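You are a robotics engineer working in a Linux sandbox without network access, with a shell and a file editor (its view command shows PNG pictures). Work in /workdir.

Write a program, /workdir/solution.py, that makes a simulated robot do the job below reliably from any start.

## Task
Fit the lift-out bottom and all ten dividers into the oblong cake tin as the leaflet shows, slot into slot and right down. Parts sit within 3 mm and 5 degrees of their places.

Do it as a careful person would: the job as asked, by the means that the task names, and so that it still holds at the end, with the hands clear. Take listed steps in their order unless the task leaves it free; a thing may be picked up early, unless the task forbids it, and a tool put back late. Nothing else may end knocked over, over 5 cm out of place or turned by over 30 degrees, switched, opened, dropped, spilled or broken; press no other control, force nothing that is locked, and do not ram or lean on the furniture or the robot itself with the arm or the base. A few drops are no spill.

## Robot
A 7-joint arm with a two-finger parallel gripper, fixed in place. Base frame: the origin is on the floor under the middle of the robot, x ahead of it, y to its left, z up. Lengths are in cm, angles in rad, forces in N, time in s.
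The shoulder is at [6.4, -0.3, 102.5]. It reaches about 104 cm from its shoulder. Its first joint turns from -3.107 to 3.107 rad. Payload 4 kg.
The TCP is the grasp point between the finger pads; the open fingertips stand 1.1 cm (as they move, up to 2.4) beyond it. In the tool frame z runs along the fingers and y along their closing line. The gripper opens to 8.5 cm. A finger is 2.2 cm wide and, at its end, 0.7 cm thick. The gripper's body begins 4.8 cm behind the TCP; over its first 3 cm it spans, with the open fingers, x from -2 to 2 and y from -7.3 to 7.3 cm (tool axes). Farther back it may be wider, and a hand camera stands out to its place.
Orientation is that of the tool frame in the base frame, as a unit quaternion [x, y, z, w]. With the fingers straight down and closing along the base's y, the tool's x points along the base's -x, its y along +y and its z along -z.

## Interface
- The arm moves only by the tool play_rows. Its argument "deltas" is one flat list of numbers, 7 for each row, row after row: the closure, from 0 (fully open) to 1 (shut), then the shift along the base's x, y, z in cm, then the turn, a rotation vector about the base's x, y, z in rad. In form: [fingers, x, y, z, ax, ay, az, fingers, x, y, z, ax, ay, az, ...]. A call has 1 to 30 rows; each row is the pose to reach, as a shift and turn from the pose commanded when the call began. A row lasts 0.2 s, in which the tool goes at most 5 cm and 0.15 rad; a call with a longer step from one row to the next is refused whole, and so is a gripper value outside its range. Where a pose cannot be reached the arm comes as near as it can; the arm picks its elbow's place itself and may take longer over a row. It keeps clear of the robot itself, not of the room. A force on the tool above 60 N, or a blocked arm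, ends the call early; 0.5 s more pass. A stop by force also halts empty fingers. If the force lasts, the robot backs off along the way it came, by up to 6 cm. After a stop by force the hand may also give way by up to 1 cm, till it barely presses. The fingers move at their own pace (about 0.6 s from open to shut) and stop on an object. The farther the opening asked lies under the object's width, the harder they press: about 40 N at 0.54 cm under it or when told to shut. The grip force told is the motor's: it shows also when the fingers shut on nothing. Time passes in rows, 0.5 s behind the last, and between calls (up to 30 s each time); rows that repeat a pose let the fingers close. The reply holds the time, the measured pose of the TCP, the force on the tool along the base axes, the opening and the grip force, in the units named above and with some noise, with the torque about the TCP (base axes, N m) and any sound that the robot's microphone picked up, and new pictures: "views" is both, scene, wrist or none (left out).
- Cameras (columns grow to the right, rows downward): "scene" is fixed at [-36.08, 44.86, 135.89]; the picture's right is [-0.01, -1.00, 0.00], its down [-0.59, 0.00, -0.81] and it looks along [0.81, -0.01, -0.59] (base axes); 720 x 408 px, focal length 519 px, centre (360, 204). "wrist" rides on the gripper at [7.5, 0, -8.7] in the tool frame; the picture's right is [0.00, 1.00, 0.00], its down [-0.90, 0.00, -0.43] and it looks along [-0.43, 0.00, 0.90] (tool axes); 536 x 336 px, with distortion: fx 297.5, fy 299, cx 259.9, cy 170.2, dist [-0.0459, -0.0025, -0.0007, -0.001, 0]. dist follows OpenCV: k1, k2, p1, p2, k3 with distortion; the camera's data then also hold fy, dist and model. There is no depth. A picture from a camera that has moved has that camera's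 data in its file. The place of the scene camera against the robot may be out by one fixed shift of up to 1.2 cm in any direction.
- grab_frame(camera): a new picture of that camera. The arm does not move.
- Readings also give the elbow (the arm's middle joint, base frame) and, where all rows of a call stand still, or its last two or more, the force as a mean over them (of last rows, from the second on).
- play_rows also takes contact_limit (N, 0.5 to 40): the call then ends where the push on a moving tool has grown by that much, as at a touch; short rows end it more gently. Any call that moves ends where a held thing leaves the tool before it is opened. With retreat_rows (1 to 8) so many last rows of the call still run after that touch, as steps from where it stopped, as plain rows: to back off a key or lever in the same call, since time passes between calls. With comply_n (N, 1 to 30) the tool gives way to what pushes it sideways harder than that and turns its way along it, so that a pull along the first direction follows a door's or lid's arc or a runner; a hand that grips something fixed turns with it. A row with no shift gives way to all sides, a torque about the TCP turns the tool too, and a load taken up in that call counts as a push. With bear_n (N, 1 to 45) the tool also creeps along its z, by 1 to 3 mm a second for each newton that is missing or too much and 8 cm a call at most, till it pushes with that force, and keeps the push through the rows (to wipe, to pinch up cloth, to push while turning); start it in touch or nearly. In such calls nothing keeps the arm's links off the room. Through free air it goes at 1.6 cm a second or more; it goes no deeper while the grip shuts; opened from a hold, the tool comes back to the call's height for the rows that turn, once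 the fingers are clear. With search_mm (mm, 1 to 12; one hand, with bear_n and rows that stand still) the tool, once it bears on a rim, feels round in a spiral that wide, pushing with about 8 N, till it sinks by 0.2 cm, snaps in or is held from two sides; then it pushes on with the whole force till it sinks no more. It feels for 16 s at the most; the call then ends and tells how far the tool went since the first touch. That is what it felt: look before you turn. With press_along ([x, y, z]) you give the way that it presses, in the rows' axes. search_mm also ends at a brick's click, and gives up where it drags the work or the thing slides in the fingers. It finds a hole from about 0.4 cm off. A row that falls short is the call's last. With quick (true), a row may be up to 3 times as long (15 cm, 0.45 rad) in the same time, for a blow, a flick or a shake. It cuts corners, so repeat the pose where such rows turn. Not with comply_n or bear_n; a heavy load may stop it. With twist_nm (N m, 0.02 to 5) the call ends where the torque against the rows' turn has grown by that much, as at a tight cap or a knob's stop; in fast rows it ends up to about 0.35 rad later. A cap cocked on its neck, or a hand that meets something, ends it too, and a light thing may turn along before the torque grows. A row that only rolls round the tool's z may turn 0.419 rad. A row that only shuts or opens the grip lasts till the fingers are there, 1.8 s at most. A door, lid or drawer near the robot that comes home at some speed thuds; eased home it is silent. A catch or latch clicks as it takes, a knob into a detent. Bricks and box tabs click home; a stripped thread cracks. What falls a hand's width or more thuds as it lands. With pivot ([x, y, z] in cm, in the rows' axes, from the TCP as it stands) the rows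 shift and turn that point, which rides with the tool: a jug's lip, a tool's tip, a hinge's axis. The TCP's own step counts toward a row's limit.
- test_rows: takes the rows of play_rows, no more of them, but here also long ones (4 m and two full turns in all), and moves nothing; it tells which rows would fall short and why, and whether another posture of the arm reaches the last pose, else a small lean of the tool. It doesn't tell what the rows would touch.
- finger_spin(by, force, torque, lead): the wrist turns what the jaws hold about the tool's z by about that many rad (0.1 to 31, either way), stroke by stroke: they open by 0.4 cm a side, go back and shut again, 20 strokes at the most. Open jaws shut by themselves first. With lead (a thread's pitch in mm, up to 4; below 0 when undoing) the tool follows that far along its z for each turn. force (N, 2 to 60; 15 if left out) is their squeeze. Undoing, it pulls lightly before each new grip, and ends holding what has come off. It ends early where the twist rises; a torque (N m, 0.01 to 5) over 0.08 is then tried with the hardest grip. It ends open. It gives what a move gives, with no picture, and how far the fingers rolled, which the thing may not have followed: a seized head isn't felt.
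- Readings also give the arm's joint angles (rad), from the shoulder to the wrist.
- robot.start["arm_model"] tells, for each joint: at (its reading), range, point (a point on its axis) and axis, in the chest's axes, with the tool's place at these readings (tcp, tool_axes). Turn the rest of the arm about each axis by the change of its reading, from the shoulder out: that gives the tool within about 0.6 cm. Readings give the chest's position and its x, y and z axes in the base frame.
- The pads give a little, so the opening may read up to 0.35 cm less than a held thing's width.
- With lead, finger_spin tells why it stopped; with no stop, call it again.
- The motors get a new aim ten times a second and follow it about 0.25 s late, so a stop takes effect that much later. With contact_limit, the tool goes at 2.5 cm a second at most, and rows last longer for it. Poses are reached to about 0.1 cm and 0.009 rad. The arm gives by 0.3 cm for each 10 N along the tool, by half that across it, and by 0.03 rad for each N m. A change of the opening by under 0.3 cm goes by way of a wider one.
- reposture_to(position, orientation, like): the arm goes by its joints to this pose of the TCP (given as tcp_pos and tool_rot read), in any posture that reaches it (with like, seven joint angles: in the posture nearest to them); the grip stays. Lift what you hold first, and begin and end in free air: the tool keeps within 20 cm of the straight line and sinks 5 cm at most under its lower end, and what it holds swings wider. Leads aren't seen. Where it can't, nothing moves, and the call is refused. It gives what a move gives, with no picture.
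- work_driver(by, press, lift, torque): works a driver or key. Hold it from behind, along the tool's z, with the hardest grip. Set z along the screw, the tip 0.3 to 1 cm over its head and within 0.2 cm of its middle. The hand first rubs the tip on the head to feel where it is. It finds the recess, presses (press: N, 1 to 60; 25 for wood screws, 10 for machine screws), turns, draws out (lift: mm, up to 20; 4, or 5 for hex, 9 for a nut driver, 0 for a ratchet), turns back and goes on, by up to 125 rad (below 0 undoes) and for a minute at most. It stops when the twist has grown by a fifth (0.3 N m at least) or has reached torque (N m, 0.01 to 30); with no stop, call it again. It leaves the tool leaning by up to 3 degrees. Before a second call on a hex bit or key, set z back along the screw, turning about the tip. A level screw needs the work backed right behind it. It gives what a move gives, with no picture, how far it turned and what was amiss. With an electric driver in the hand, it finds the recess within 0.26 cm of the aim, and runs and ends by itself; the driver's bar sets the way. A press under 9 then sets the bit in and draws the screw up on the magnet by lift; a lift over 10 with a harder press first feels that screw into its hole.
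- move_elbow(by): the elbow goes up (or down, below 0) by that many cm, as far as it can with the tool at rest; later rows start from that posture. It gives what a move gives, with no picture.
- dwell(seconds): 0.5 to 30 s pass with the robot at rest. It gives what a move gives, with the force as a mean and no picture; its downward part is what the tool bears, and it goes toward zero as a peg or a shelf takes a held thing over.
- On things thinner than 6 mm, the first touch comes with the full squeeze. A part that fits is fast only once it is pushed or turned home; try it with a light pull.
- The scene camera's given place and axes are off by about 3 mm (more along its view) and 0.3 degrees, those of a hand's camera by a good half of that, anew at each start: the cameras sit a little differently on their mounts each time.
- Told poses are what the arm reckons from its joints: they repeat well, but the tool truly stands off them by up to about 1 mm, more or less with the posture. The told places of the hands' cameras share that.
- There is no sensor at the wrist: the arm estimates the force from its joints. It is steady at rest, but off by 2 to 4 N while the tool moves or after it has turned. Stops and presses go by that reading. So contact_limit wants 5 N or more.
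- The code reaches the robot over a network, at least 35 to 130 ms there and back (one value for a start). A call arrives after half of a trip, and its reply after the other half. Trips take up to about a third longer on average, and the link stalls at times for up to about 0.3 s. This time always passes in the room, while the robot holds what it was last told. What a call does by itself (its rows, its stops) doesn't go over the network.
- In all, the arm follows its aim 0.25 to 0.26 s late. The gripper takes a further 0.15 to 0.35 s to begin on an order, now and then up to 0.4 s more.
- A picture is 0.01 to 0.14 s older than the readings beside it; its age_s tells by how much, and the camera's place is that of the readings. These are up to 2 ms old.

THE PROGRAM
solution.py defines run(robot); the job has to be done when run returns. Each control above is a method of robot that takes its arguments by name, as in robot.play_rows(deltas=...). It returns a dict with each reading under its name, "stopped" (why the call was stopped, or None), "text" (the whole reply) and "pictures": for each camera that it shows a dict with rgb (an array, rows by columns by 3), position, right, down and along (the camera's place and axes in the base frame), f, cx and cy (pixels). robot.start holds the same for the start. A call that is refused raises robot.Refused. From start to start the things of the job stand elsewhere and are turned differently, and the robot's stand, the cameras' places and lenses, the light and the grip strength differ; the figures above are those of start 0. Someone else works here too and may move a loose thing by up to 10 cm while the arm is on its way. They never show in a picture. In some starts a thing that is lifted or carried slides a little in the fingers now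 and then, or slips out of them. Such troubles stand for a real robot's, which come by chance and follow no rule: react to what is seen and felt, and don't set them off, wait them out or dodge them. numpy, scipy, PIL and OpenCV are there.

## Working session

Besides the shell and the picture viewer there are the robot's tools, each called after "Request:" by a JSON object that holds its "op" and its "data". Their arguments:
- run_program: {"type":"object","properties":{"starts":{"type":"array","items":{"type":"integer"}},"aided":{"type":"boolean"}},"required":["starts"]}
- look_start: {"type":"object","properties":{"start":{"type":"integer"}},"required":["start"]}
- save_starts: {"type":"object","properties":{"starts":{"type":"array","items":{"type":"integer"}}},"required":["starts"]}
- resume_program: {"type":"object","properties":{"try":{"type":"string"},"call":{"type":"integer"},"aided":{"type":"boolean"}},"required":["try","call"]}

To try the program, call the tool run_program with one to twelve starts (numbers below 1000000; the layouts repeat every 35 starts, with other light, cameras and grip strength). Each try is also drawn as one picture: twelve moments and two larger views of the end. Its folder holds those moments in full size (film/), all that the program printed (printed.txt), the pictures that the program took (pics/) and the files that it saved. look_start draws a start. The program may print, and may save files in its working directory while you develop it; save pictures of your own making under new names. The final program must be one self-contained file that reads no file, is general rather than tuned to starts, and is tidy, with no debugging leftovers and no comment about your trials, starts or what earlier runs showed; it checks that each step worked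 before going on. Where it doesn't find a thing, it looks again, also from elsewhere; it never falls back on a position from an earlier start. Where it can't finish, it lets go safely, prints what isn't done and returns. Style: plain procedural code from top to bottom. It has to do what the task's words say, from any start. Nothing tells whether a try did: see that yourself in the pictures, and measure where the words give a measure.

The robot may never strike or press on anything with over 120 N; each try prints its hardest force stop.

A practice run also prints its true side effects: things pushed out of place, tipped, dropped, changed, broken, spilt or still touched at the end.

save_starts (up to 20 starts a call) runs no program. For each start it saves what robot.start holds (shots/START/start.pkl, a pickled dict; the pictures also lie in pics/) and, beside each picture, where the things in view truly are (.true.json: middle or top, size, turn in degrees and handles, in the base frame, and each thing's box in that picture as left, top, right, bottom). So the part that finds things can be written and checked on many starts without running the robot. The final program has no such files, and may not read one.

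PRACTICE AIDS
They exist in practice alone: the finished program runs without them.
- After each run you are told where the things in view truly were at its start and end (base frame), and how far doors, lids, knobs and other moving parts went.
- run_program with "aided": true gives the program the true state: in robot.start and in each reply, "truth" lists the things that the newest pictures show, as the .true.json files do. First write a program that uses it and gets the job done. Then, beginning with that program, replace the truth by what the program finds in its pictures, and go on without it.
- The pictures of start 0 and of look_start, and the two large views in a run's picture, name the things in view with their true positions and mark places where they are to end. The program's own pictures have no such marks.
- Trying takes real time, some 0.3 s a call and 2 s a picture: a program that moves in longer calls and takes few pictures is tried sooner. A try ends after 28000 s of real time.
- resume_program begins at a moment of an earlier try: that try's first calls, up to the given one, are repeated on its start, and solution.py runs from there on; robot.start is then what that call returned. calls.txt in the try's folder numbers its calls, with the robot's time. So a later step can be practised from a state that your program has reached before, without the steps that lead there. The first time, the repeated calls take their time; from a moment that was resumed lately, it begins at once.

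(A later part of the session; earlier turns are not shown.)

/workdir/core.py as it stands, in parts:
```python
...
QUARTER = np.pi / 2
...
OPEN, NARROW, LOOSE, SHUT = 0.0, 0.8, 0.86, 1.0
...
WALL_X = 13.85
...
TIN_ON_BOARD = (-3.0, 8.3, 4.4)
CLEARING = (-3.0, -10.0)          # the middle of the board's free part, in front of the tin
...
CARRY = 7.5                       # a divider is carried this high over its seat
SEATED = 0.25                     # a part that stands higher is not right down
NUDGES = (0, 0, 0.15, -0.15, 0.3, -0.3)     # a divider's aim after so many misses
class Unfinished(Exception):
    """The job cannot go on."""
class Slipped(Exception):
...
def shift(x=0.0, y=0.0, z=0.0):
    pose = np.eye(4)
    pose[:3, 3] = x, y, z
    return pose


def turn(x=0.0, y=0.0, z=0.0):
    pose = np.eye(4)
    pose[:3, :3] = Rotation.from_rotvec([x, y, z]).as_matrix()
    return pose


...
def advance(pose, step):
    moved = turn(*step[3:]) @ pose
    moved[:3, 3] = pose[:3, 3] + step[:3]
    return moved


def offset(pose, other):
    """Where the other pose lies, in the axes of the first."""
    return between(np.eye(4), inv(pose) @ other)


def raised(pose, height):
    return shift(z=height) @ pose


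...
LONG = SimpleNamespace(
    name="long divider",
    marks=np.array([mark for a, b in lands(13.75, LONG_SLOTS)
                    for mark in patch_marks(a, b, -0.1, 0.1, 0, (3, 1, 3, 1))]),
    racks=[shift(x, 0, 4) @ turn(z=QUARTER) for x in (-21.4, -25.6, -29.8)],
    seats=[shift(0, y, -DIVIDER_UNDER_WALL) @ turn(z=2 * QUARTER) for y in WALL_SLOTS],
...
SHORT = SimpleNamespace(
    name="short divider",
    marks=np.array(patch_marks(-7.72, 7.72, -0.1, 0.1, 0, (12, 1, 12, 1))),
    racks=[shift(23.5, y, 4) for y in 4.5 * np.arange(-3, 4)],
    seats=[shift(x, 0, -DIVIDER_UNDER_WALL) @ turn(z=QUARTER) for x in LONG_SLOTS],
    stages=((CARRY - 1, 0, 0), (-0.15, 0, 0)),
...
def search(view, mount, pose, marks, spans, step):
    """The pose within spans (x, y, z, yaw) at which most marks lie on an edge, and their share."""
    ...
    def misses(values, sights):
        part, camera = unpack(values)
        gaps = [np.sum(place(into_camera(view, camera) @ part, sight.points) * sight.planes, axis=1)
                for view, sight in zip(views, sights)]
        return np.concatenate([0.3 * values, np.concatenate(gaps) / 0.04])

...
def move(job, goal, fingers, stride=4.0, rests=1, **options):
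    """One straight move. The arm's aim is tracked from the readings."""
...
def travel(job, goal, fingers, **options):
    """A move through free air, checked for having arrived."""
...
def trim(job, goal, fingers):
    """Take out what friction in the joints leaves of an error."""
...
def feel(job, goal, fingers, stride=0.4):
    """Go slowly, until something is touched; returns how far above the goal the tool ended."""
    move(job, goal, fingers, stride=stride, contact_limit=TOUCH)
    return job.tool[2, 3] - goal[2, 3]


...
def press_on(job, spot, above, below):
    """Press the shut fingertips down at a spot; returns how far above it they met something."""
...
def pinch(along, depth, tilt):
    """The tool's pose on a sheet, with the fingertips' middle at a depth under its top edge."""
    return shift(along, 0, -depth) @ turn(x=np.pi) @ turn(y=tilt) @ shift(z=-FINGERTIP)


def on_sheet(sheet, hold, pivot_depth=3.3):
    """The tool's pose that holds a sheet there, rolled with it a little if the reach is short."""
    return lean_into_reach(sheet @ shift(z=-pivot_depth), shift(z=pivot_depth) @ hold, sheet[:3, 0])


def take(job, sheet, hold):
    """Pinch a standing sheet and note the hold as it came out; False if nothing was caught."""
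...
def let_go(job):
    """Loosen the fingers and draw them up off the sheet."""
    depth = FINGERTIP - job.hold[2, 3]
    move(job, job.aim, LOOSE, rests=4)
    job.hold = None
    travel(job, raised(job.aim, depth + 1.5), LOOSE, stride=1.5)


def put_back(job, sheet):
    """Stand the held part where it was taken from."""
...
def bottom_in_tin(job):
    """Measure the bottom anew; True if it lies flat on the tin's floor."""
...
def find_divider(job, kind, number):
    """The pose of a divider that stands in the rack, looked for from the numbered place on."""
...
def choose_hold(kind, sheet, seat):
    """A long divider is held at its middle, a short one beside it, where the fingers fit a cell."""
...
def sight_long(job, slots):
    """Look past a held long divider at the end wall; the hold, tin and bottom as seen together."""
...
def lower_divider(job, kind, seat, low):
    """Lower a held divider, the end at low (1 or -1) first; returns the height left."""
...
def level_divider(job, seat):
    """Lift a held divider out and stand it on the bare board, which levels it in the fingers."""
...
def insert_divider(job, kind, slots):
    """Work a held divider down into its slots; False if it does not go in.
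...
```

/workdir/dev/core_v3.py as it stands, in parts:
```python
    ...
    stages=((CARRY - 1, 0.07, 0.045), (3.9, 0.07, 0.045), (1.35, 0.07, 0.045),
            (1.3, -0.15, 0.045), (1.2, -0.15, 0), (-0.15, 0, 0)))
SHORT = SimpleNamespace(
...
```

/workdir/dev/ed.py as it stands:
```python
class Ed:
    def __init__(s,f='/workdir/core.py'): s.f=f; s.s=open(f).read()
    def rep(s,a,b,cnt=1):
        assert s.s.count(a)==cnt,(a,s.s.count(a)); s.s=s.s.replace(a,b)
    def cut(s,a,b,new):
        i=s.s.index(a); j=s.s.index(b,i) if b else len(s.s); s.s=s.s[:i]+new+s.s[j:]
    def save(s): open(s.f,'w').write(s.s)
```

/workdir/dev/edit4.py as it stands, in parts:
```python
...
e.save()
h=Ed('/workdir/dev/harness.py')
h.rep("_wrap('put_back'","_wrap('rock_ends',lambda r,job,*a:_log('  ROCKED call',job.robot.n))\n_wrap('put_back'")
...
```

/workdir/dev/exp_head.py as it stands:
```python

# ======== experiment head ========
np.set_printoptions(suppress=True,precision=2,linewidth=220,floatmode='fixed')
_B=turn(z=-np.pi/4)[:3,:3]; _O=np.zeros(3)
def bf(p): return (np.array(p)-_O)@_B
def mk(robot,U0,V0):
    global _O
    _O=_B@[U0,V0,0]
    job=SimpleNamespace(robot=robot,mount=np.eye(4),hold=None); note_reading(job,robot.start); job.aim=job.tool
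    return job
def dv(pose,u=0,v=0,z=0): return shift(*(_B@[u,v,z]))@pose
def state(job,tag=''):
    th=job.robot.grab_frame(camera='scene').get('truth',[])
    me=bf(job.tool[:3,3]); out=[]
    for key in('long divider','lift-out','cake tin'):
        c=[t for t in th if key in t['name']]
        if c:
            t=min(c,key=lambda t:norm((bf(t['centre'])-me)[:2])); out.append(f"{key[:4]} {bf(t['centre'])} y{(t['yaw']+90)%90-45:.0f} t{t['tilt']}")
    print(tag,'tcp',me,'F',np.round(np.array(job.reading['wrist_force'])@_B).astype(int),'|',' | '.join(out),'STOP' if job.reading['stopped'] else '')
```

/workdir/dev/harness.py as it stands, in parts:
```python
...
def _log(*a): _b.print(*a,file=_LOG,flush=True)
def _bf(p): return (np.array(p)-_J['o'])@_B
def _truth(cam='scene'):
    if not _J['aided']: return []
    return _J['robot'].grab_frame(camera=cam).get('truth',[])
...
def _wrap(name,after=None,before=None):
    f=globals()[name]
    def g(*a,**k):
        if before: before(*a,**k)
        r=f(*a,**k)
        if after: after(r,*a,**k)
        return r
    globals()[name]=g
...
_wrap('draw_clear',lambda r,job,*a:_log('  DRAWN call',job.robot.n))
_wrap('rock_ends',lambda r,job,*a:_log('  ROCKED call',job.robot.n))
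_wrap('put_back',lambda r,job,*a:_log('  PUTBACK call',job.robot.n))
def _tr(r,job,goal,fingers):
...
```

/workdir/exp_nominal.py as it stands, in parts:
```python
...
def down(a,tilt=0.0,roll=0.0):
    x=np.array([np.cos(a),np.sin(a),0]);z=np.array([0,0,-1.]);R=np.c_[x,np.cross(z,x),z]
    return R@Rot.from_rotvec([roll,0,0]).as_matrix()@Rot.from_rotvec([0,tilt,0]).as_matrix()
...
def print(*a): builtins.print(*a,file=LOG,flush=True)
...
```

```bash
cd /workdir; python3 - <<'E'
import glob,re,numpy as np
A=[];B=[]
for f in sorted(glob.glob('runs/018_start*/log.txt')+glob.glob('runs/020_start*/log.txt')+glob.glob('runs/025_start*/log.txt')):
    L=open(f).read().split('\n')
    for i,l in enumerate(L):
        m=re.match(r'\s+take \[\s*(\S+)\s+(\S+)\s+(\S+)',l)
        if m and 'None' not in l:
            u,v,z=map(float,m.groups())
            def F(k):
                m=re.search(r'F \[\s*(\S+)\s+(\S+)\s+(\S+)\]',L[k]); return int(m[3]) if m else None
            row=(F(i-1),F(i+1),F(i+2))
            if None in row: continue
            if u<-15: A.append(row)
            elif abs(u+3)<1: B.append(row+(f[5:16],z))
A=np.array(A); print('rack',len(A),A.mean(0),A.std(0),A.min(0),A.max(0)); print(np.unique(A[:,1],return_counts=True))
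b=np.array([r[:3] for r in B if r[3]!='020_start29']); print('seat',len(b),b.mean(0),b.std(0),b.min(0),b.max(0)); print(np.unique(b[:,1],return_counts=True))
print([r for r in B if r[3]=='020_start29' or r[1]<=-4])
E
```

```text
rack 76 [ 0.47368421 -0.88157895 -0.85526316] [1.26151209 1.13516872 1.04760312] [-2 -4 -3] [3 2 2]
(array([-4, -3, -2, -1,  0,  1,  2]), array([ 1,  4, 17, 26, 20,  7,  1]))
seat 34 [-0.14705882 -1.61764706 -1.35294118] [0.91176471 0.97058824 0.96656922] [-2 -4 -4] [1 0 0]
(array([-4, -3, -2, -1,  0]), array([ 1,  6,  9, 15,  3]))
[(-1, -6, -6, '020_start29', 79.19), (3, -6, -3, '020_start29', 79.25), (-1, -3, -3, '020_start29', 79.49), (-2, -4, -4, '025_start1/', 78.63)]
```

```bash
cd /workdir && cat > dev/edit5.py <<'E'
import sys; sys.path.insert(0,'/workdir/dev')
from ed import Ed
e=Ed()
e.rep('''    stages=((CARRY - 1, 0.05, 0.045), (3.9, 0.05, 0.045), (1.35, 0.05, 0.045),
            (1.4, 0.05, 0.023), (1.35, -0.11, 0.023), (1.15, -0.11, 0), (-0.15, 0, 0)),''','''    stages=((CARRY - 1, 0.07, 0.045), (3.9, 0.07, 0.045), (1.35, 0.07, 0.045),
            (1.4, 0.07, 0.023), (1.35, -0.14, 0.023), (1.15, -0.14, 0), (-0.15, 0, 0)),''')
e.rep('''TOUCH = 8.0                       # N
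''','''TOUCH = 8.0                       # N
HEAVY = 4.0                       # N, more than a divider alone pulls at the fingers
''')
e.cut('def insert_divider','# ---------------------------------------------------------------- the job','''def insert_divider(job, part):
    """Work a held divider down into its slots; False if it does not go in.

    The height at which it is stopped tells whether it missed lengthwise or sideways.
    """
    for _ in range(6):
        tin, bottom = job.tin, job.bottom
        if part.kind is LONG:
            job.hold, tin, bottom = sight_long(job, part.slots)
        room = offset(bottom @ part.slots, tin)[0]
        seat = bottom @ part.slots @ shift(room / 2 if part.kind is SHORT else 0)
        seat = seat @ shift(*[NUDGES[count % len(NUDGES)] for count in part.misses])
        left = lower_divider(job, part.kind, seat, np.sign(room))
        if left < part.kind.stands:
            return True
        sideways = (left > 2.8) == (part.kind is LONG)
        part.misses[int(sideways)] += 1
        level_divider(job, seat)
    return False


def rock_ends(job, seat):
    """Push each end of a long divider to and fro, so that a tab wedged beside its slot goes in."""
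    for along in (11.5, -11.5):
        tool = on_sheet(seat, pinch(along, 1.0, 0), 1.0)
        travel(job, raised(tool, 4.5), NARROW, rests=3)
        if feel(job, tool, NARROW) < 0.3:
            for side in (1.8, -1.8, 0.0):
                move(job, shift(*side * seat[:3, 1]) @ tool, NARROW, stride=0.2, contact_limit=10)
        travel(job, raised(tool, 4.5), NARROW, stride=1.5)


def carry_divider(job, part, sheet):
    """Take a divider to its slots, or home if it does not go in; True if it was left at them."""
    seat = job.bottom @ part.slots
    if not take(job, sheet, choose_hold(part.kind, sheet, seat)):
        return False
    try:
        travel(job, on_sheet(raised(sheet, 2), job.hold), SHUT, stride=1.0, rests=3)
        wedged = sheet is not part.home and job.reading["wrist_force"][2] < -HEAVY
        if wedged and part.kind is LONG:
            feel(job, on_sheet(sheet, job.hold), SHUT)
            let_go(job)
            rock_ends(job, seat)
            return True
        travel(job, on_sheet(raised(sheet, 8), job.hold), SHUT, stride=1.5)
        if not insert_divider(job, part):
            put_back(job, part.home)
            return False
        let_go(job)
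        return True
    except Slipped:
        move(job, raised(job.aim, 3), LOOSE)
        return norm(offset(seat, job.tool)[:2]) < 5


def height_in_seat(job, seat):
    """Press a divider home with the fingertips; returns how far above its seat its top edge is."""
    spot = job.bottom @ turn(z=QUARTER)
    spot[:3, 3] = (seat @ shift(1.75, 0.22))[:3, 3]
    return press_on(job, spot, 4.5, 1.0)


def fit_divider(job, kind, number):
    """Bring a divider from the rack into the numbered seat, and make sure that it is right down."""
    part = SimpleNamespace(kind=kind, slots=kind.seats[number], misses=[0, 0])
    sheet = None
    for _ in range(7):
        if sheet is None:
            sheet = part.home = find_divider(job, kind, number)
        arrived = carry_divider(job, part, sheet)
        sheet = None
        if arrived:
            height = height_in_seat(job, job.bottom @ part.slots)
            if not bottom_in_tin(job):
                raise Unfinished("the bottom is no longer seen in the tin")
            if height > SEATED:
                sheet = raised(job.bottom @ part.slots, height)
                part.misses[0] += 1
            elif height > -0.45:
                return
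    raise Unfinished(f"a {kind.name} did not go down into its slots")


''')
e.save()
E
python3 dev/edit5.py; cat > dev/e2.py <<'E'

def _pose(u,v,z,yaw): return dv(np.eye(4),2+u,56.5+v,z)@turn(z=np.radians(yaw-45))
def _rob_job(robot):
    job = mk(robot,2,56.5)
    job.tin=_pose(-3.07,8.16,78.56,0.04); job.bottom=_pose(-2.97,8.19,80.26,-0.12); job.board=job.tin@inv(shift(*TIN_ON_BOARD))
    job.mount=advance(np.eye(4),np.array([-0.03,-0.08,-0.25,-0.0071,0.0045,0]))
    return job
def run(robot):
    job=_rob_job(robot)
    sheet=raised(job.bottom@LONG.seats[0],0.53)
    assert take(job,sheet,pinch(0,2,0))
    for k in range(3):
        travel(job, on_sheet(raised(sheet, 2), job.hold), SHUT, stride=1.0, rests=3); print(job.reading['wrist_force'],job.reading['text'][-250:] if k==0 else ''); state(job,'lifted')
        feel(job, on_sheet(sheet, job.hold), SHUT); state(job,'down')
    let_go(job)
    rock_ends(job,job.bottom@LONG.seats[0]); state(job,'rocked')
    print(height_in_seat(job,job.bottom@LONG.seats[0])); state(job,'end')
E
cat core.py dev/exp_head.py dev/e2.py > solution.py
```

```text
(no output)
```

Request:
{"op": "resume_program", "data": {"try": "runs/020_start29", "call": 50, "aided": true}}

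```text
start 29: the program ran to its end; ended at 178 s after 34 calls; force stops 0; side effects: none; picture: runs/026_start29/film.png
truly, at the start (base frame, cm): lift-out bottom middle [32.2, 33.6, 77.1], turned -45.0 degrees; long divider middle [20.3, 59.6, 76.2], turned 45.0 degrees; long divider middle [23.3, 56.6, 76.2], turned 45.0 degrees; long divider middle [26.2, 53.7, 76.2], turned 45.0 degrees; short divider middle [48.4, 12.4, 76.2], turned -45.0 degrees; short divider middle [51.6, 15.6, 76.2], turned -45.0 degrees; short divider middle [54.8, 18.7, 76.2], turned -45.0 degrees; short divider middle [58.0, 21.9, 76.2], turned -45.0 degrees; short divider middle [61.2, 25.1, 76.2], turned -45.0 degrees; short divider middle [64.3, 28.3, 76.2], turned -45.0 degrees; short divider middle [67.5, 31.5, 76.2], turned -45.0 degrees; divider board middle [41.4, 38.5, 74.3], turned -45.0 degrees; oblong cake tin middle [45.1, 46.5, 76.4], turned -45.0 degrees; folded maroon t-shirt middle [74.8, 7.9, 76.1], turned -44.0 degrees
truly, at the end (base frame, cm): lift-out bottom middle [45.4, 46.5, 77.4], turned -45.0 degrees; long divider middle [20.3, 59.6, 76.2], turned 45.0 degrees; long divider middle [23.3, 56.6, 76.2], turned 45.0 degrees; long divider middle [48.1, 49.5, 77.3], turned 136.0 degrees; short divider middle [48.4, 12.4, 76.2], turned -45.0 degrees; short divider middle [51.6, 15.6, 76.2], turned -45.0 degrees; short divider middle [54.8, 18.7, 76.2], turned -45.0 degrees; short divider middle [58.0, 21.9, 76.2], turned -45.0 degrees; short divider middle [61.2, 25.1, 76.2], turned -45.0 degrees; short divider middle [64.3, 28.3, 76.2], turned -45.0 degrees; short divider middle [67.5, 31.5, 76.2], turned -45.0 degrees; oblong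 cake tin middle [45.2, 46.5, 76.4], turned -45.0 degrees; divider board middle [41.4, 38.5, 74.3], turned -45.0 degrees; leaflet middle [63.4, 63.3, 86.3], turned -36.0 degrees; wash tray middle [15.7, 77.9, 75.5], turned -45.0 degrees; orange t-shirt middle [24.6, 86.8, 76.0], its own corners (two of the hem, then the upper outer ends) [[26.3, 82.2, 73.6], [25.1, 88.3, 76.1], [24.6, 74.2, 73.6], [32.6, 90.6, 73.5]], the middle of its top edge [12.0, 85.6, 73.7], 20% lying open
[-0.4, 0.5, -6.1] les: [0.744, 1.031, -0.302, 0.962, 0.278, 1.18, 1.344]
elbow: [32.9, 23.99, 124.21]
joints allow a turn about the tool's z of: [4.887, -1.92]
chest position: [-0.01, 0.02, 102.48]
chest axes: [[1.0, 0.0, 0.0], [0.0, 1.0, -0.0001], [0.0, 0.0001, 1.0]]
lifted tcp [-2.93 12.08 81.57] F [-1  0 -6] | long [-3.06 12.16 79.30] y0 t3 | lift [-2.85  8.13 79.00] y0 t5 | cake [-2.99  8.27 76.40] y0 t0 
down tcp [-2.98 12.10 79.68] F [ 2 -1  0] | long [-3.06 12.16 77.40] y0 t3 | lift [-2.92  8.20 77.40] y-1 t0 | cake [-2.99  8.27 76.40] y0 t0 
[1.0, -1.4, -3.4] 
lifted tcp [-3.01 12.10 81.58] F [ 2  0 -3] | long [-3.06 12.16 79.30] y0 t3 | lift [-2.92  8.20 79.00] y0 t5 | cake [-3.06  8.20 76.40] y0 t0 
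down tcp [-2.98 12.15 79.69] F [-1 -2  2] | long [-3.06 12.16 77.40] y0 t3 | lift [-2.92  8.20 77.40] y-1 t0 | cake [-2.99  8.27 76.40] y-1 t0 
[-1.4, -0.2, -2.4] 
lifted tcp [-2.96 12.10 81.55] F [-1 -1 -2] | long [-3.06 12.16 79.20] y0 t3 | lift [-2.92  8.20 79.00] y-1 t4 | cake [-2.99  8.27 76.40] y-1 t0 
down tcp [-2.95 12.10 79.75] F [ 2  1 -1] | long [-3.06 12.16 77.40] y0 t3 | lift [-2.85  8.13 77.40] y-1 t0 | cake [-2.99  8.27 76.40] y-1 t0 
rocked tcp [ 8.46 12.00 84.50] F [-1  2 -2] | long [-2.99 12.51 77.40] y1 t3 | lift [-2.78  8.48 77.40] y0 t0 | cake [-2.92  8.34 76.40] y0 t0 
0.569999999999979
end tcp [-4.72 11.89 87.57] F [ 0 -1  0] | long [-2.99 12.51 77.30] y1 t3 | lift [-2.78  8.48 77.40] y0 t0 | cake [-2.92  8.34 76.40] y0 t0
```

```bash
cd /workdir; cat > dev/edit6.py <<'E'
import sys; sys.path.insert(0,'/workdir/dev')
from ed import Ed
v3=open('/workdir/dev/core_v3.py').read()
open('/workdir/core.py','w').write(v3)
e=Ed()
e.rep('''            (1.3, -0.15, 0.045), (1.2, -0.15, 0), (-0.15, 0, 0)))''','''            (1.4, 0.07, 0.023), (1.35, -0.14, 0.023), (1.15, -0.14, 0), (-0.15, 0, 0)))''')
e.save()
h=Ed('/workdir/dev/harness.py')
h.rep("_wrap('rock_ends',lambda r,job,*a:_log('  ROCKED call',job.robot.n))\n","")
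h.save()
E
python3 dev/edit6.py; cat > dev/e2.py <<'E'

def run(robot):
    job = mk(robot,2,56.5)
    # the pose of stage (1.35, 0.07, 0.045), low end towards -U
    base=job.aim
    corner=dv(np.eye(4),2-2.87-13.85+0.07,56.5+12.2,76.66+1.35)@turn(z=-np.pi/4)
    def pose(h,back,pitch,dv_):
        return dv(corner@turn(y=-(pitch-0.045))@inv(corner)@base,u=back-0.07,v=dv_,z=h-1.35)
    for dx,dy in ((0,0),(0.06,0),(0.06,0.1),(0.06,-0.1),(0.12,0.15),(0.12,-0.15),(0.2,0.2),(0.2,-0.25),(0.3,0.3)):
        st=STAGES
        out=[]
        for h,b,p in st:
            left=feel(job,pose(h,b-dx*(b<0),p,dy),SHUT,stride=0.3); out.append((round(left,2),round(job.reading['wrist_force'][2])))
        state(job,f'dx {dx} dy {dy} {out}'.replace('np.float64',''))
        if left>0.3: print('WEDGE?'); return
        feel(job,pose(1.35,0.07,0.045,0),SHUT,stride=0.3)
E
echo 'STAGES=((1.35,0.07,0.045),(1.3,-0.15,0.045),(1.2,-0.15,0))' | cat core.py dev/exp_head.py - dev/e2.py > solution.py
```

```text
(no output)
```

Request:
{"op": "resume_program", "data": {"try": "runs/020_start29", "call": 41, "aided": true}}

```text
start 29: the program ran to its end; ended at 129 s after 34 calls; force stops 0; side effects: long divider is still touched; picture: runs/027_start29/film.png
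truly, at the start (base frame, cm): lift-out bottom middle [32.2, 33.6, 77.1], turned -45.0 degrees; long divider middle [20.3, 59.6, 76.2], turned 45.0 degrees; long divider middle [23.3, 56.6, 76.2], turned 45.0 degrees; long divider middle [26.2, 53.7, 76.2], turned 45.0 degrees; short divider middle [48.4, 12.4, 76.2], turned -45.0 degrees; short divider middle [51.6, 15.6, 76.2], turned -45.0 degrees; short divider middle [54.8, 18.7, 76.2], turned -45.0 degrees; short divider middle [58.0, 21.9, 76.2], turned -45.0 degrees; short divider middle [61.2, 25.1, 76.2], turned -45.0 degrees; short divider middle [64.3, 28.3, 76.2], turned -45.0 degrees; short divider middle [67.5, 31.5, 76.2], turned -45.0 degrees; divider board middle [41.4, 38.5, 74.3], turned -45.0 degrees; oblong cake tin middle [45.1, 46.5, 76.4], turned -45.0 degrees; folded maroon t-shirt middle [74.8, 7.9, 76.1], turned -44.0 degrees
truly, at the end (base frame, cm): lift-out bottom middle [45.3, 46.7, 77.4], turned -45.0 degrees; long divider middle [20.3, 59.6, 76.2], turned 45.0 degrees; long divider middle [23.3, 56.6, 76.2], turned 45.0 degrees; long divider middle [47.9, 49.6, 78.4], turned 135.0 degrees; short divider middle [48.4, 12.4, 76.2], turned -45.0 degrees; short divider middle [51.6, 15.6, 76.2], turned -45.0 degrees; short divider middle [54.8, 18.7, 76.2], turned -45.0 degrees; short divider middle [58.0, 21.9, 76.2], turned -45.0 degrees; short divider middle [61.2, 25.1, 76.2], turned -45.0 degrees; short divider middle [64.3, 28.3, 76.2], turned -45.0 degrees; short divider middle [67.5, 31.5, 76.2], turned -45.0 degrees; oblong cake tin middle [45.1, 46.6, 76.4], turned -45.0 degrees; divider board middle [41.4, 38.5, 74.3], turned -45.0 degrees; leaflet middle [63.4, 63.3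, 86.3], turned -36.0 degrees; wash tray middle [15.7, 77.9, 75.5], turned -45.0 degrees; orange t-shirt middle [24.6, 86.8, 76.0], its own corners (two of the hem, then the upper outer ends) [[26.3, 82.2, 73.6], [25.1, 88.3, 76.1], [24.6, 74.2, 73.6], [32.6, 90.6, 73.5]], the middle of its top edge [12.0, 85.6, 73.7], 20% lying open
dx 0 dy 0 [((0.02), -1), ((0.03), -2), ((-0.01), 1)] tcp [-2.99 12.24 80.23] F [0 0 1] | long [-3.06 12.30 77.90] y0 t0 | lift [-2.92  8.34 77.40] y0 t0 | cake [-3.06  8.20 76.40] y0 t0 
dx 0.06 dy 0 [((0.04), 0), ((0.02), 1), ((0.03), -2)] tcp [-3.07 12.22 80.27] F [-1 -1 -2] | long [-3.20 12.30 77.90] y0 t0 | lift [-2.99  8.41 77.40] y0 t0 | cake [-3.06  8.20 76.40] y0 t0 
dx 0.06 dy 0.1 [((-0.02), 0), ((0.04), -1), ((0.0), 0)] tcp [-3.07 12.28 80.24] F [0 2 0] | long [-3.13 12.37 77.90] y0 t0 | lift [-2.99  8.41 77.40] y0 t0 | cake [-3.13  8.27 76.40] y0 t0 
dx 0.06 dy -0.1 [((-0.02), 0), ((-0.02), 0), ((0.04), 0)] tcp [-3.02 12.09 80.28] F [0 0 0] | long [-3.06 12.16 77.90] y0 t0 | lift [-3.06  8.34 77.40] y0 t0 | cake [-3.13  8.27 76.40] y0 t0 
dx 0.12 dy 0.15 [((-0.04), 0), ((-0.0), 0), ((-0.04), 0)] tcp [-3.10 12.34 80.20] F [-1  0  0] | long [-3.20 12.44 77.90] y0 t0 | lift [-3.06  8.48 77.40] y0 t0 | cake [-3.06  8.34 76.40] y0 t0 
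dx 0.12 dy -0.15 [((-0.01), 1), ((-0.01), -3), ((0.0), 0)] tcp [-3.14 12.05 80.24] F [0 0 0] | long [-3.20 12.16 77.90] y0 t0 | lift [-3.06  8.20 77.40] y0 t0 | cake [-3.06  8.34 76.40] y0 t0 
dx 0.2 dy 0.2 [((0.01), 0), ((0.08), -1), ((0.47), 1)] tcp [-3.15 12.43 80.71] F [0 0 1] | long [-3.20 12.44 78.40] y0 t2 | lift [-2.99  8.55 77.40] y0 t0 | cake [-3.06  8.34 76.40] y0 t0 STOP
WEDGE?
```

```bash
cd /workdir && echo 'STAGES=((1.4,0.07,0.023),(1.35,-0.14,0.023),(1.15,-0.14,0))' | cat core.py dev/exp_head.py - dev/e2.py > solution.py
```

```text
(no output)
```

Request:
{"op": "resume_program", "data": {"try": "runs/020_start29", "call": 41, "aided": true}}

```text
start 29: the program ran to its end; ended at 140 s after 45 calls; force stops 0; side effects: long divider is still touched; picture: runs/028_start29/film.png
truly, at the start (base frame, cm): lift-out bottom middle [32.2, 33.6, 77.1], turned -45.0 degrees; long divider middle [20.3, 59.6, 76.2], turned 45.0 degrees; long divider middle [23.3, 56.6, 76.2], turned 45.0 degrees; long divider middle [26.2, 53.7, 76.2], turned 45.0 degrees; short divider middle [48.4, 12.4, 76.2], turned -45.0 degrees; short divider middle [51.6, 15.6, 76.2], turned -45.0 degrees; short divider middle [54.8, 18.7, 76.2], turned -45.0 degrees; short divider middle [58.0, 21.9, 76.2], turned -45.0 degrees; short divider middle [61.2, 25.1, 76.2], turned -45.0 degrees; short divider middle [64.3, 28.3, 76.2], turned -45.0 degrees; short divider middle [67.5, 31.5, 76.2], turned -45.0 degrees; divider board middle [41.4, 38.5, 74.3], turned -45.0 degrees; oblong cake tin middle [45.1, 46.5, 76.4], turned -45.0 degrees; folded maroon t-shirt middle [74.8, 7.9, 76.1], turned -44.0 degrees
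truly, at the end (base frame, cm): lift-out bottom middle [45.0, 46.8, 77.4], turned -45.0 degrees; long divider middle [20.3, 59.6, 76.2], turned 45.0 degrees; long divider middle [23.3, 56.6, 76.2], turned 45.0 degrees; long divider middle [48.0, 49.3, 78.7], turned 135.0 degrees; short divider middle [48.4, 12.4, 76.2], turned -45.0 degrees; short divider middle [51.6, 15.6, 76.2], turned -45.0 degrees; short divider middle [54.8, 18.7, 76.2], turned -45.0 degrees; short divider middle [58.0, 21.9, 76.2], turned -45.0 degrees; short divider middle [61.2, 25.1, 76.2], turned -45.0 degrees; short divider middle [64.3, 28.3, 76.2], turned -45.0 degrees; short divider middle [67.5, 31.5, 76.2], turned -45.0 degrees; oblong cake tin middle [45.1, 46.6, 76.4], turned -45.0 degrees; divider board middle [41.4, 38.5, 74.3], turned -45.0 degrees; leaflet middle [63.4, 63.3, 86.3], turned -36.0 degrees; wash tray middle [15.7, 77.9, 75.5], turned -45.0 degrees; orange t-shirt middle [24.6, 86.8, 76.0], its own corners (two of the hem, then the upper outer ends) [[26.3, 82.2, 73.6], [25.1, 88.3, 76.1], [24.6, 74.2, 73.6], [32.6, 90.6, 73.5]], the middle of its top edge [12.0, 85.6, 73.7], 20% lying open
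dx 0 dy 0 [((0.04), -2), ((-0.02), 0), ((0.06), 0)] tcp [-3.01 12.22 80.25] F [0 1 0] | long [-3.06 12.30 77.90] y0 t0 | lift [-2.92  8.34 77.40] y0 t0 | cake [-3.06  8.20 76.40] y0 t0 
dx 0.06 dy 0 [((-0.05), 1), ((0.03), -1), ((0.02), 1)] tcp [-3.08 12.24 80.21] F [-1 -2  1] | long [-3.13 12.23 77.90] y0 t0 | lift [-2.99  8.41 77.40] y0 t0 | cake [-3.06  8.20 76.40] y0 t0 
dx 0.06 dy 0.1 [((0.02), 0), ((0.09), 0), ((0.29), 4)] tcp [-2.91 12.39 80.48] F [3 0 4] | long [-2.99 12.51 78.10] y0 t2 | lift [-3.27  8.41 77.40] y0 t0 | cake [-3.13  8.27 76.40] y0 t0 
dx 0.06 dy -0.1 [((0.05), 0), ((0.01), 0), ((0.21), 4)] tcp [-2.91 12.17 80.40] F [1 1 4] | long [-2.99 12.23 78.10] y0 t3 | lift [-3.27  8.41 77.40] y0 t0 | cake [-3.13  8.27 76.40] y0 t0 
dx 0.12 dy 0.15 [((0.03), -1), ((0.05), -1), ((0.2), 4)] tcp [-2.92 12.39 80.39] F [ 2 -2  4] | long [-2.92 12.44 78.00] y0 t3 | lift [-3.27  8.41 77.40] y0 t0 | cake [-3.13  8.27 76.40] y0 t0 
dx 0.12 dy -0.15 [((0.03), 0), ((0.03), 0), ((0.25), 1)] tcp [-2.93 12.11 80.44] F [ 3 -1  1] | long [-2.99 12.23 78.10] y0 t2 | lift [-3.27  8.41 77.40] y0 t0 | cake [-3.13  8.27 76.40] y0 t0 
dx 0.2 dy 0.2 [((-0.05), -1), ((0.06), 1), ((0.26), 2)] tcp [-2.94 12.45 80.45] F [ 2 -2  2] | long [-2.99 12.51 78.10] y0 t2 | lift [-3.27  8.41 77.40] y0 t0 | cake [-3.13  8.27 76.40] y0 t0 
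dx 0.2 dy -0.25 [((0.04), 1), ((0.08), 0), ((0.22), 3)] tcp [-2.94 12.05 80.41] F [3 0 3] | long [-2.99 12.09 78.10] y0 t2 | lift [-3.20  8.34 77.40] y0 t0 | cake [-3.13  8.27 76.40] y0 t0 
dx 0.3 dy 0.3 [((0.04), 1), ((0.05), 0), ((0.29), 4)] tcp [-2.93 12.55 80.48] F [ 4 -2  4] | long [-2.99 12.66 78.10] y-1 t2 | lift [-3.27  8.41 77.40] y0 t0 | cake [-3.06  8.34 76.40] y0 t0
```

```bash
cd /workdir; python3 - <<'E'
import sys; sys.path.insert(0,'/workdir/dev')
from ed import Ed
e=Ed()
e.cut('    stages=((CARRY - 1, 0.07','SHORT = ','''    stages=((CARRY - 1, 0.06, 0.045), (3.9, 0.06, 0.045), (1.35, 0.06, 0.045),
            (1.35, -0.06, 0.023), (1.15, -0.06, 0), (-0.15, 0, 0)))
''')
e.save()
E
cat > dev/e3.py <<'E'

def fit_divider(job,kind,number):
    slots=kind.seats[0]
    sheet=find_divider(job,kind,0)
    rng=np.random.default_rng(int(abs(job.tin[0,3])*1000))
    def tr():
        th=_truth(); me=_bf(job.tool[:3,3])
        l=min([t for t in th if 'long' in t['name']],key=lambda t:norm(_bf(t['centre'])-me)); b=[t for t in th if 'bottom' in t['name']]
        if not b: b=[t for t in _truth('wrist') if 'bottom' in t['name']]
        d=_bf(l['centre'])-_bf(b[0]['centre']) if b else np.zeros(3)*np.nan
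        return d,l['centre'][2],l['tilt'],b[0]['centre'][2] if b else np.nan
    cases=[(dx,dy) for dx in (0,0.05,-0.05,0.1,-0.1,0.15,-0.15,0.2,-0.2) for dy in (0.07,-0.07)]
    for dx,dy in cases:
        for _ in range(4):
            try:
                if job.hold is None: assert take(job,sheet,pinch(0,2.0,0))
                travel(job, on_sheet(raised(sheet, 2), job.hold), SHUT, stride=1.0)
                travel(job, on_sheet(raised(sheet, 8), job.hold), SHUT, stride=1.5)
                job.hold,tin,bottom=sight_long(job,slots)
                break
            except Slipped:
                _log('CASE slip'); travel(job,raised(job.aim,3),LOOSE)
        if tin is job.tin: _log('CASE no sight',tr()); break
        low=np.sign(offset(bottom@slots,tin)[0]) or 1
        seat=bottom@slots@shift(low*dx,dy)
        corner = shift(low * WALL_X, 0, -2)
        def tool(height, back, pitch):
            slanted = corner @ turn(y=low * pitch) @ inv(corner)
            return on_sheet(seat @ shift(-low * back, 0, height) @ slanted, job.hold, 1.0)
        start = tool(*kind.stages[0]); travel(job, start, SHUT); trim(job, start, SHUT)
        d0,_,t0,_=tr(); out=[]
        for stage in kind.stages[1:]:
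            left = feel(job, tool(*stage), SHUT, stride=0.3); out.append(left)
            if left > 0.95: break
        left+=stage[0]; d,z,t,bz=tr()
        _log(f'CASE dx {dx} dy {dy} low {low:.0f} x0 {-low*d0[0]+0.06:.2f} y0 {d0[1]-3.9:.2f} t0 {t0} left {left:.2f} x {-low*d[0]:.2f} y {d[1]-3.9:.2f} z {z} tilt {t}',np.array(out))
        sheet=raised(job.bottom@slots,0)
        if left>0.3:
            travel(job,on_sheet(raised(seat,left+2),job.hold),SHUT,stride=1.0)
            if tr()[3]>77.6: _log('CASE WEDGE'); feel(job,raised(job.aim,-2),SHUT); let_go(job); break
            level_divider(job,bottom@slots); sheet=job.board@shift(*CLEARING,11)@turn(z=np.pi)
            job.bottom=bottom
        else:
            let_go(job)
            if not bottom_in_tin(job): break
            sheet=job.bottom@slots
    raise Unfinished('over')
E
cat core.py dev/harness.py dev/e3.py > solution.py; python3 -m py_compile solution.py
```

```text
(no output)
```

Request:
{"op": "run_program", "data": {"starts": [29,30,1,12,15,4], "aided": true}}

```text
start 29: the program crashed; ended at 464 s after 245 calls; force stops 0; side effects: long divider is still touched; picture: runs/029_start29/film.png
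truly, at the start (base frame, cm): lift-out bottom middle [32.2, 33.6, 77.1], turned -45.0 degrees; long divider middle [20.3, 59.6, 76.2], turned 45.0 degrees; long divider middle [23.3, 56.6, 76.2], turned 45.0 degrees; long divider middle [26.2, 53.7, 76.2], turned 45.0 degrees; short divider middle [48.4, 12.4, 76.2], turned -45.0 degrees; short divider middle [51.6, 15.6, 76.2], turned -45.0 degrees; short divider middle [54.8, 18.7, 76.2], turned -45.0 degrees; short divider middle [58.0, 21.9, 76.2], turned -45.0 degrees; short divider middle [61.2, 25.1, 76.2], turned -45.0 degrees; short divider middle [64.3, 28.3, 76.2], turned -45.0 degrees; short divider middle [67.5, 31.5, 76.2], turned -45.0 degrees; divider board middle [41.4, 38.5, 74.3], turned -45.0 degrees; oblong cake tin middle [45.1, 46.5, 76.4], turned -45.0 degrees; folded maroon t-shirt middle [74.8, 7.9, 76.1], turned -44.0 degrees
truly, at the end (base frame, cm): lift-out bottom middle [44.9, 46.6, 77.4], turned -45.0 degrees; long divider middle [20.3, 59.6, 76.2], turned 45.0 degrees; long divider middle [23.3, 56.6, 76.2], turned 45.0 degrees; long divider middle [32.0, 33.7, 85.2], turned 135.0 degrees; short divider middle [48.4, 12.4, 76.2], turned -45.0 degrees; short divider middle [51.6, 15.6, 76.2], turned -45.0 degrees; short divider middle [54.8, 18.7, 76.2], turned -45.0 degrees; short divider middle [58.0, 21.9, 76.2], turned -45.0 degrees; short divider middle [61.2, 25.1, 76.2], turned -45.0 degrees; short divider middle [67.5, 31.5, 76.2], turned -45.0 degrees; divider board middle [41.4, 38.5, 74.3], turned -45.0 degrees; oblong cake tin middle [45.0, 46.5, 76.4], turned -45.0 degrees; leaflet middle [63.4, 63.3, 86.3], turned -36.0 degrees; green t-shirt middle [6.8, 69.0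, 76.0], its own corners (two of the hem, then the upper outer ends) [[5.1, 73.7, 73.6], [6.3, 67.6, 76.1], [6.8, 81.6, 73.6], [-1.2, 65.3, 73.5]], the middle of its top edge [19.4, 70.2, 73.7], 20% lying open
Traceback (most recent call last):
  File "solution.py", line 834, in run
    _run(rob)
    ~~~~^^^^^
  File "solution.py", line 744, in run
    fit_divider(job, kind, number)
    ~~~~~~~~~~~^^^^^^^^^^^^^^^^^^^
  File "solution.py", line 877, in fit_divider
    level_divider(job,bottom@slots); sheet=job.board@shift(*CLEARING,11)@turn(z=np.pi)
    ~~~~~~~~~~~~~^^^^^^^^^^^^^^^^^^
  File "solution.py", line 777, in g
    if after: after(r,*a,**k)
              ~~~~~^^^^^^^^^^
  File "solution.py", line 807, in <lambda>
    _wrap('level_divider',lambda r,job,seat:_log('  LEVELLED dz %.2f'%(job.hold[2,3]-_J['hold'][2,3]),'call',job.robot.n))
                                                                                     ~~^^^^^^^^
KeyError: 'hold'

start 30: the program crashed; ended at 212 s after 108 calls; force stops 0; side effects: long divider is still touched; picture: runs/029_start30/film.png
truly, at the start (base frame, cm): lift-out bottom middle [42.8, 37.1, 77.1], turned -45.0 degrees; long divider middle [30.9, 63.1, 76.2], turned 45.0 degrees; long divider middle [33.9, 60.2, 76.2], turned 45.0 degrees; long divider middle [36.8, 57.2, 76.2], turned 45.0 degrees; short divider middle [59.0, 15.9, 76.2], turned -45.0 degrees; short divider middle [62.2, 19.1, 76.2], turned -45.0 degrees; short divider middle [65.4, 22.3, 76.2], turned -45.0 degrees; short divider middle [68.6, 25.5, 76.2], turned -45.0 degrees; short divider middle [71.8, 28.6, 76.2], turned -45.0 degrees; short divider middle [75.0, 31.8, 76.2], turned -45.0 degrees; short divider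 middle [78.1, 35.0, 76.2], turned -45.0 degrees; divider board middle [52.0, 42.1, 74.3], turned -45.0 degrees; oblong cake tin middle [55.7, 50.1, 76.4], turned -45.0 degrees
truly, at the end (base frame, cm): lift-out bottom middle [55.6, 49.9, 77.4], turned -45.0 degrees; long divider middle [30.9, 63.1, 76.2], turned 45.0 degrees; long divider middle [33.9, 60.2, 76.2], turned 45.0 degrees; long divider middle [42.8, 37.2, 85.2], turned 135.0 degrees; short divider middle [59.0, 15.9, 76.2], turned -45.0 degrees; short divider middle [62.2, 19.1, 76.2], turned -45.0 degrees; short divider middle [65.4, 22.3, 76.2], turned -45.0 degrees; short divider middle [75.0, 31.8, 76.2], turned -45.0 degrees; short divider middle [78.1, 35.0, 76.2], turned -45.0 degrees; divider board middle [52.0, 42.1, 74.3], turned -45.0 degrees; oblong cake tin middle [55.7, 50.0, 76.4], turned -45.0 degrees; leaflet middle [69.4, 71.2, 86.3], turned -49.0 degrees
Traceback (most recent call last):
  File "solution.py", line 834, in run
    _run(rob)
    ~~~~^^^^^
  File "solution.py", line 744, in run
    fit_divider(job, kind, number)
    ~~~~~~~~~~~^^^^^^^^^^^^^^^^^^^
  File "solution.py", line 877, in fit_divider
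    level_divider(job,bottom@slots); sheet=job.board@shift(*CLEARING,11)@turn(z=np.pi)
    ~~~~~~~~~~~~~^^^^^^^^^^^^^^^^^^
  File "solution.py", line 777, in g
    if after: after(r,*a,**k)
              ~~~~~^^^^^^^^^^
  File "solution.py", line 807, in <lambda>
    _wrap('level_divider',lambda r,job,seat:_log('  LEVELLED dz %.2f'%(job.hold[2,3]-_J['hold'][2,3]),'call',job.robot.n))
                                                                                     ~~^^^^^^^^
KeyError: 'hold'

start 1: the program ran to its end; ended at 670 s after 357 calls; force stops 0; side effects: none; picture: runs/029_start1/film.png
truly, at the start (base frame, cm): lift-out bottom middle [39.2, 33.6, 77.1], turned -45.0 degrees; long divider middle [27.4, 59.6, 76.2], turned 45.0 degrees; long divider middle [30.3, 56.6, 76.2], turned 45.0 degrees; long divider middle [33.3, 53.7, 76.2], turned 45.0 degrees; short divider middle [55.5, 12.4, 76.2], turned -45.0 degrees; short divider middle [58.7, 15.6, 76.2], turned -45.0 degrees; short divider middle [61.9, 18.7, 76.2], turned -45.0 degrees; short divider middle [65.1, 21.9, 76.2], turned -45.0 degrees; short divider middle [68.2, 25.1, 76.2], turned -45.0 degrees; short divider middle [71.4, 28.3, 76.2], turned -45.0 degrees; short divider middle [74.6, 31.5, 76.2], turned -45.0 degrees; divider board middle [48.4, 38.5, 74.3], turned -45.0 degrees; oblong cake tin middle [52.2, 46.5, 76.4], turned -45.0 degrees
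truly, at the end (base frame, cm): lift-out bottom middle [52.3, 46.7, 77.4], turned -45.0 degrees; long divider middle [27.4, 59.6, 76.2], turned 45.0 degrees; long divider middle [30.3, 56.6, 76.2], turned 45.0 degrees; long divider middle [55.2, 49.4, 76.7], turned 135.0 degrees; short divider middle [55.5, 12.4, 76.2], turned -45.0 degrees; short divider middle [58.7, 15.6, 76.2], turned -45.0 degrees; short divider middle [61.9, 18.7, 76.2], turned -45.0 degrees; short divider middle [65.1, 21.9, 76.2], turned -45.0 degrees; short divider middle [68.2, 25.1, 76.2], turned -45.0 degrees; short divider middle [71.4, 28.3, 76.2], turned -45.0 degrees; short divider middle [74.6, 31.5, 76.2], turned -45.0 degrees; oblong cake tin middle [52.2, 46.6, 76.4], turned -45.0 degrees; divider board middle [48.4, 38.5, 74.3], turned -45.0 degrees; leaflet middle [66.1, 69.0, 86.3], turned -38.0 degrees
Not finished: over. Still to be fitted: 3 x long divider, 7 x short divider.

start 12: the program crashed; ended at 389 s after 199 calls; force stops 0; side effects: long divider is still touched; picture: runs/029_start12/film.png
truly, at the start (base frame, cm): lift-out bottom middle [39.2, 40.7, 77.1], turned -45.0 degrees; long divider middle [27.4, 66.7, 76.2], turned 45.0 degrees; long divider middle [30.3, 63.7, 76.2], turned 45.0 degrees; long divider middle [33.3, 60.7, 76.2], turned 45.0 degrees; short divider middle [55.5, 19.4, 76.2], turned -45.0 degrees; short divider middle [58.7, 22.6, 76.2], turned -45.0 degrees; short divider middle [61.9, 25.8, 76.2], turned -45.0 degrees; short divider middle [65.1, 29.0, 76.2], turned -45.0 degrees; short divider middle [68.2, 32.2, 76.2], turned -45.0 degrees; short divider middle [71.4, 35.4, 76.2], turned -45.0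 degrees; short divider middle [74.6, 38.5, 76.2], turned -45.0 degrees
truly, at the end (base frame, cm): lift-out bottom middle [52.0, 53.4, 77.4], turned -45.0 degrees; long divider middle [27.4, 66.7, 76.2], turned 45.0 degrees; long divider middle [30.3, 63.7, 76.2], turned 45.0 degrees; long divider middle [39.2, 40.6, 85.2], turned 135.0 degrees; short divider middle [55.5, 19.4, 76.2], turned -45.0 degrees; short divider middle [58.7, 22.6, 76.2], turned -45.0 degrees; short divider middle [61.9, 25.8, 76.2], turned -45.0 degrees; short divider middle [65.0, 29.0, 76.2], turned -45.0 degrees; short divider middle [68.2, 32.2, 76.2], turned -45.0 degrees; short divider middle [74.6, 38.5, 76.2], turned -45.0 degrees; divider board middle [48.4, 45.6, 74.3], turned -45.0 degrees; oblong cake tin middle [52.1, 53.6, 76.4], turned -45.0 degrees; leaflet middle [76.6, 65.6, 86.3], turned -42.0 degrees
Traceback (most recent call last):
  File "solution.py", line 834, in run
    _run(rob)
    ~~~~^^^^^
  File "solution.py", line 744, in run
    fit_divider(job, kind, number)
    ~~~~~~~~~~~^^^^^^^^^^^^^^^^^^^
  File "solution.py", line 877, in fit_divider
    level_divider(job,bottom@slots); sheet=job.board@shift(*CLEARING,11)@turn(z=np.pi)
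    ~~~~~~~~~~~~~^^^^^^^^^^^^^^^^^^
  File "solution.py", line 777, in g
    if after: after(r,*a,**k)
              ~~~~~^^^^^^^^^^
  File "solution.py", line 807, in <lambda>
    _wrap('level_divider',lambda r,job,seat:_log('  LEVELLED dz %.2f'%(job.hold[2,3]-_J['hold'][2,3]),'call',job.robot.n))
                                                                                     ~~^^^^^^^^
KeyError: 'hold'

start 15: the program crashed; ended at 424 s after 228 calls; force stops 0; side effects: long divider is still touched; picture: runs/029_start15/film.png
truly, at the start (base frame, cm): lift-out bottom middle [35.7, 30.1, 77.1], turned -45.0 degrees; long divider middle [23.8, 56.1, 76.2], turned 45.0 degrees; long divider middle [26.8, 53.1, 76.2], turned 45.0 degrees; long divider middle [29.8, 50.1, 76.2], turned 45.0 degrees; short divider middle [52.0, 8.8, 76.2], turned -45.0 degrees; short divider middle [55.2, 12.0, 76.2], turned -45.0 degrees; short divider middle [58.3, 15.2, 76.2], turned -45.0 degrees; short divider middle [61.5, 18.4, 76.2], turned -45.0 degrees; short divider middle [64.7, 21.6, 76.2], turned -45.0 degrees; short divider middle [67.9, 24.7, 76.2], turned -45.0 degrees; short divider middle [71.1, 27.9, 76.2], turned -45.0 degrees
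truly, at the end (base frame, cm): lift-out bottom middle [48.3, 43.0, 77.4], turned -45.0 degrees; long divider middle [23.8, 56.1, 76.2], turned 45.0 degrees; long divider middle [26.8, 53.1, 76.2], turned 45.0 degrees; long divider middle [35.6, 30.1, 85.2], turned 135.0 degrees; short divider middle [52.0, 8.8, 76.2], turned -45.0 degrees; short divider middle [55.2, 12.0, 76.2], turned -45.0 degrees; short divider middle [58.3, 15.2, 76.2], turned -45.0 degrees; short divider middle [67.9, 24.7, 76.2], turned -45.0 degrees; short divider middle [71.1, 27.9, 76.2], turned -45.0 degrees; divider board middle [44.9, 35.0, 74.3], turned -45.0 degrees; oblong cake tin middle [48.5, 43.0, 76.4], turned -45.0 degrees; leaflet middle [65.7, 61.4, 86.3], turned -37.0 degrees; green t-shirt middle [10.3, 65.5, 76.0], its own corners (two of the hem, then the upper outer ends) [[8.6, 70.1, 73.6], [9.8, 64.0, 76.1], [10.4, 78.1, 73.6], [2.3, 61.7, 73.5]], the middle of its top edge [22.9, 66.7, 73.7], 20% lying open
Traceback (most recent call last):
  File "solution.py", line 834, in run
    _run(rob)
    ~~~~^^^^^
  File "solution.py", line 744, in run
    fit_divider(job, kind, number)
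    ~~~~~~~~~~~^^^^^^^^^^^^^^^^^^^
  File "solution.py", line 877, in fit_divider
    level_divider(job,bottom@slots); sheet=job.board@shift(*CLEARING,11)@turn(z=np.pi)
    ~~~~~~~~~~~~~^^^^^^^^^^^^^^^^^^
  File "solution.py", line 777, in g
    if after: after(r,*a,**k)
              ~~~~~^^^^^^^^^^
  File "solution.py", line 807, in <lambda>
    _wrap('level_divider',lambda r,job,seat:_log('  LEVELLED dz %.2f'%(job.hold[2,3]-_J['hold'][2,3]),'call',job.robot.n))
                                                                                     ~~^^^^^^^^
KeyError: 'hold'

start 4: the program crashed; ended at 445 s after 232 calls; force stops 0; side effects: long divider is still touched; picture: runs/029_start4/film.png
truly, at the start (base frame, cm): lift-out bottom middle [39.2, 33.6, 77.1], turned -45.0 degrees; long divider middle [27.4, 59.6, 76.2], turned 45.0 degrees; long divider middle [30.3, 56.6, 76.2], turned 45.0 degrees; long divider middle [33.3, 53.7, 76.2], turned 45.0 degrees; short divider middle [55.5, 12.4, 76.2], turned -45.0 degrees; short divider middle [58.7, 15.6, 76.2], turned -45.0 degrees; short divider middle [61.9, 18.7, 76.2], turned -45.0 degrees; short divider middle [65.1, 21.9, 76.2], turned -45.0 degrees; short divider middle [68.2, 25.1, 76.2], turned -45.0 degrees; short divider middle [71.4, 28.3, 76.2], turned -45.0 degrees; short divider middle [74.6, 31.5, 76.2], turned -45.0 degrees; folded maroon t-shirt middle [81.8, 7.9, 76.1], turned -44.0 degrees
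truly, at the end (base frame, cm): lift-out bottom middle [51.9, 46.5, 77.4], turned -45.0 degrees; long divider middle [27.4, 59.6, 76.2], turned 45.0 degrees; long divider middle [30.3, 56.6, 76.2], turned 45.0 degrees; long divider middle [39.1, 33.7, 85.2], turned 135.0 degrees; short divider middle [55.5, 12.4, 76.2], turned -45.0 degrees; short divider middle [58.7, 15.6, 76.2], turned -45.0 degrees; short divider middle [61.9, 18.7, 76.2], turned -45.0 degrees; short divider middle [65.1, 21.9, 76.2], turned -45.0 degrees; short divider middle [71.4, 28.3, 76.2], turned -45.0 degrees; short divider middle [74.6, 31.5, 76.2], turned -45.0 degrees; divider board middle [48.4, 38.5, 74.3], turned -45.0 degrees; oblong cake tin middle [52.1, 46.5, 76.4], turned -45.0 degrees; leaflet middle [76.9, 57.9, 86.3], turned -39.0 degrees; green t-shirt middle [13.9, 69.0, 76.0], its own corners (two of the hem, then the upper outer ends) [[12.2, 73.7, 73.6], [13.4, 67.6, 76.1], [13.9, 81.6, 73.6], [5.9, 65.3, 73.5]], the middle of its top edge [26.4, 70.2, 73.7], 20% lying open
Traceback (most recent call last):
  File "solution.py", line 834, in run
    _run(rob)
    ~~~~^^^^^
  File "solution.py", line 744, in run
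    fit_divider(job, kind, number)
    ~~~~~~~~~~~^^^^^^^^^^^^^^^^^^^
  File "solution.py", line 877, in fit_divider
    level_divider(job,bottom@slots); sheet=job.board@shift(*CLEARING,11)@turn(z=np.pi)
    ~~~~~~~~~~~~~^^^^^^^^^^^^^^^^^^
  File "solution.py", line 777, in g
    if after: after(r,*a,**k)
              ~~~~~^^^^^^^^^^
  File "solution.py", line 807, in <lambda>
    _wrap('level_divider',lambda r,job,seat:_log('  LEVELLED dz %.2f'%(job.hold[2,3]-_J['hold'][2,3]),'call',job.robot.n))
                                                                                     ~~^^^^^^^^
KeyError: 'hold'
```

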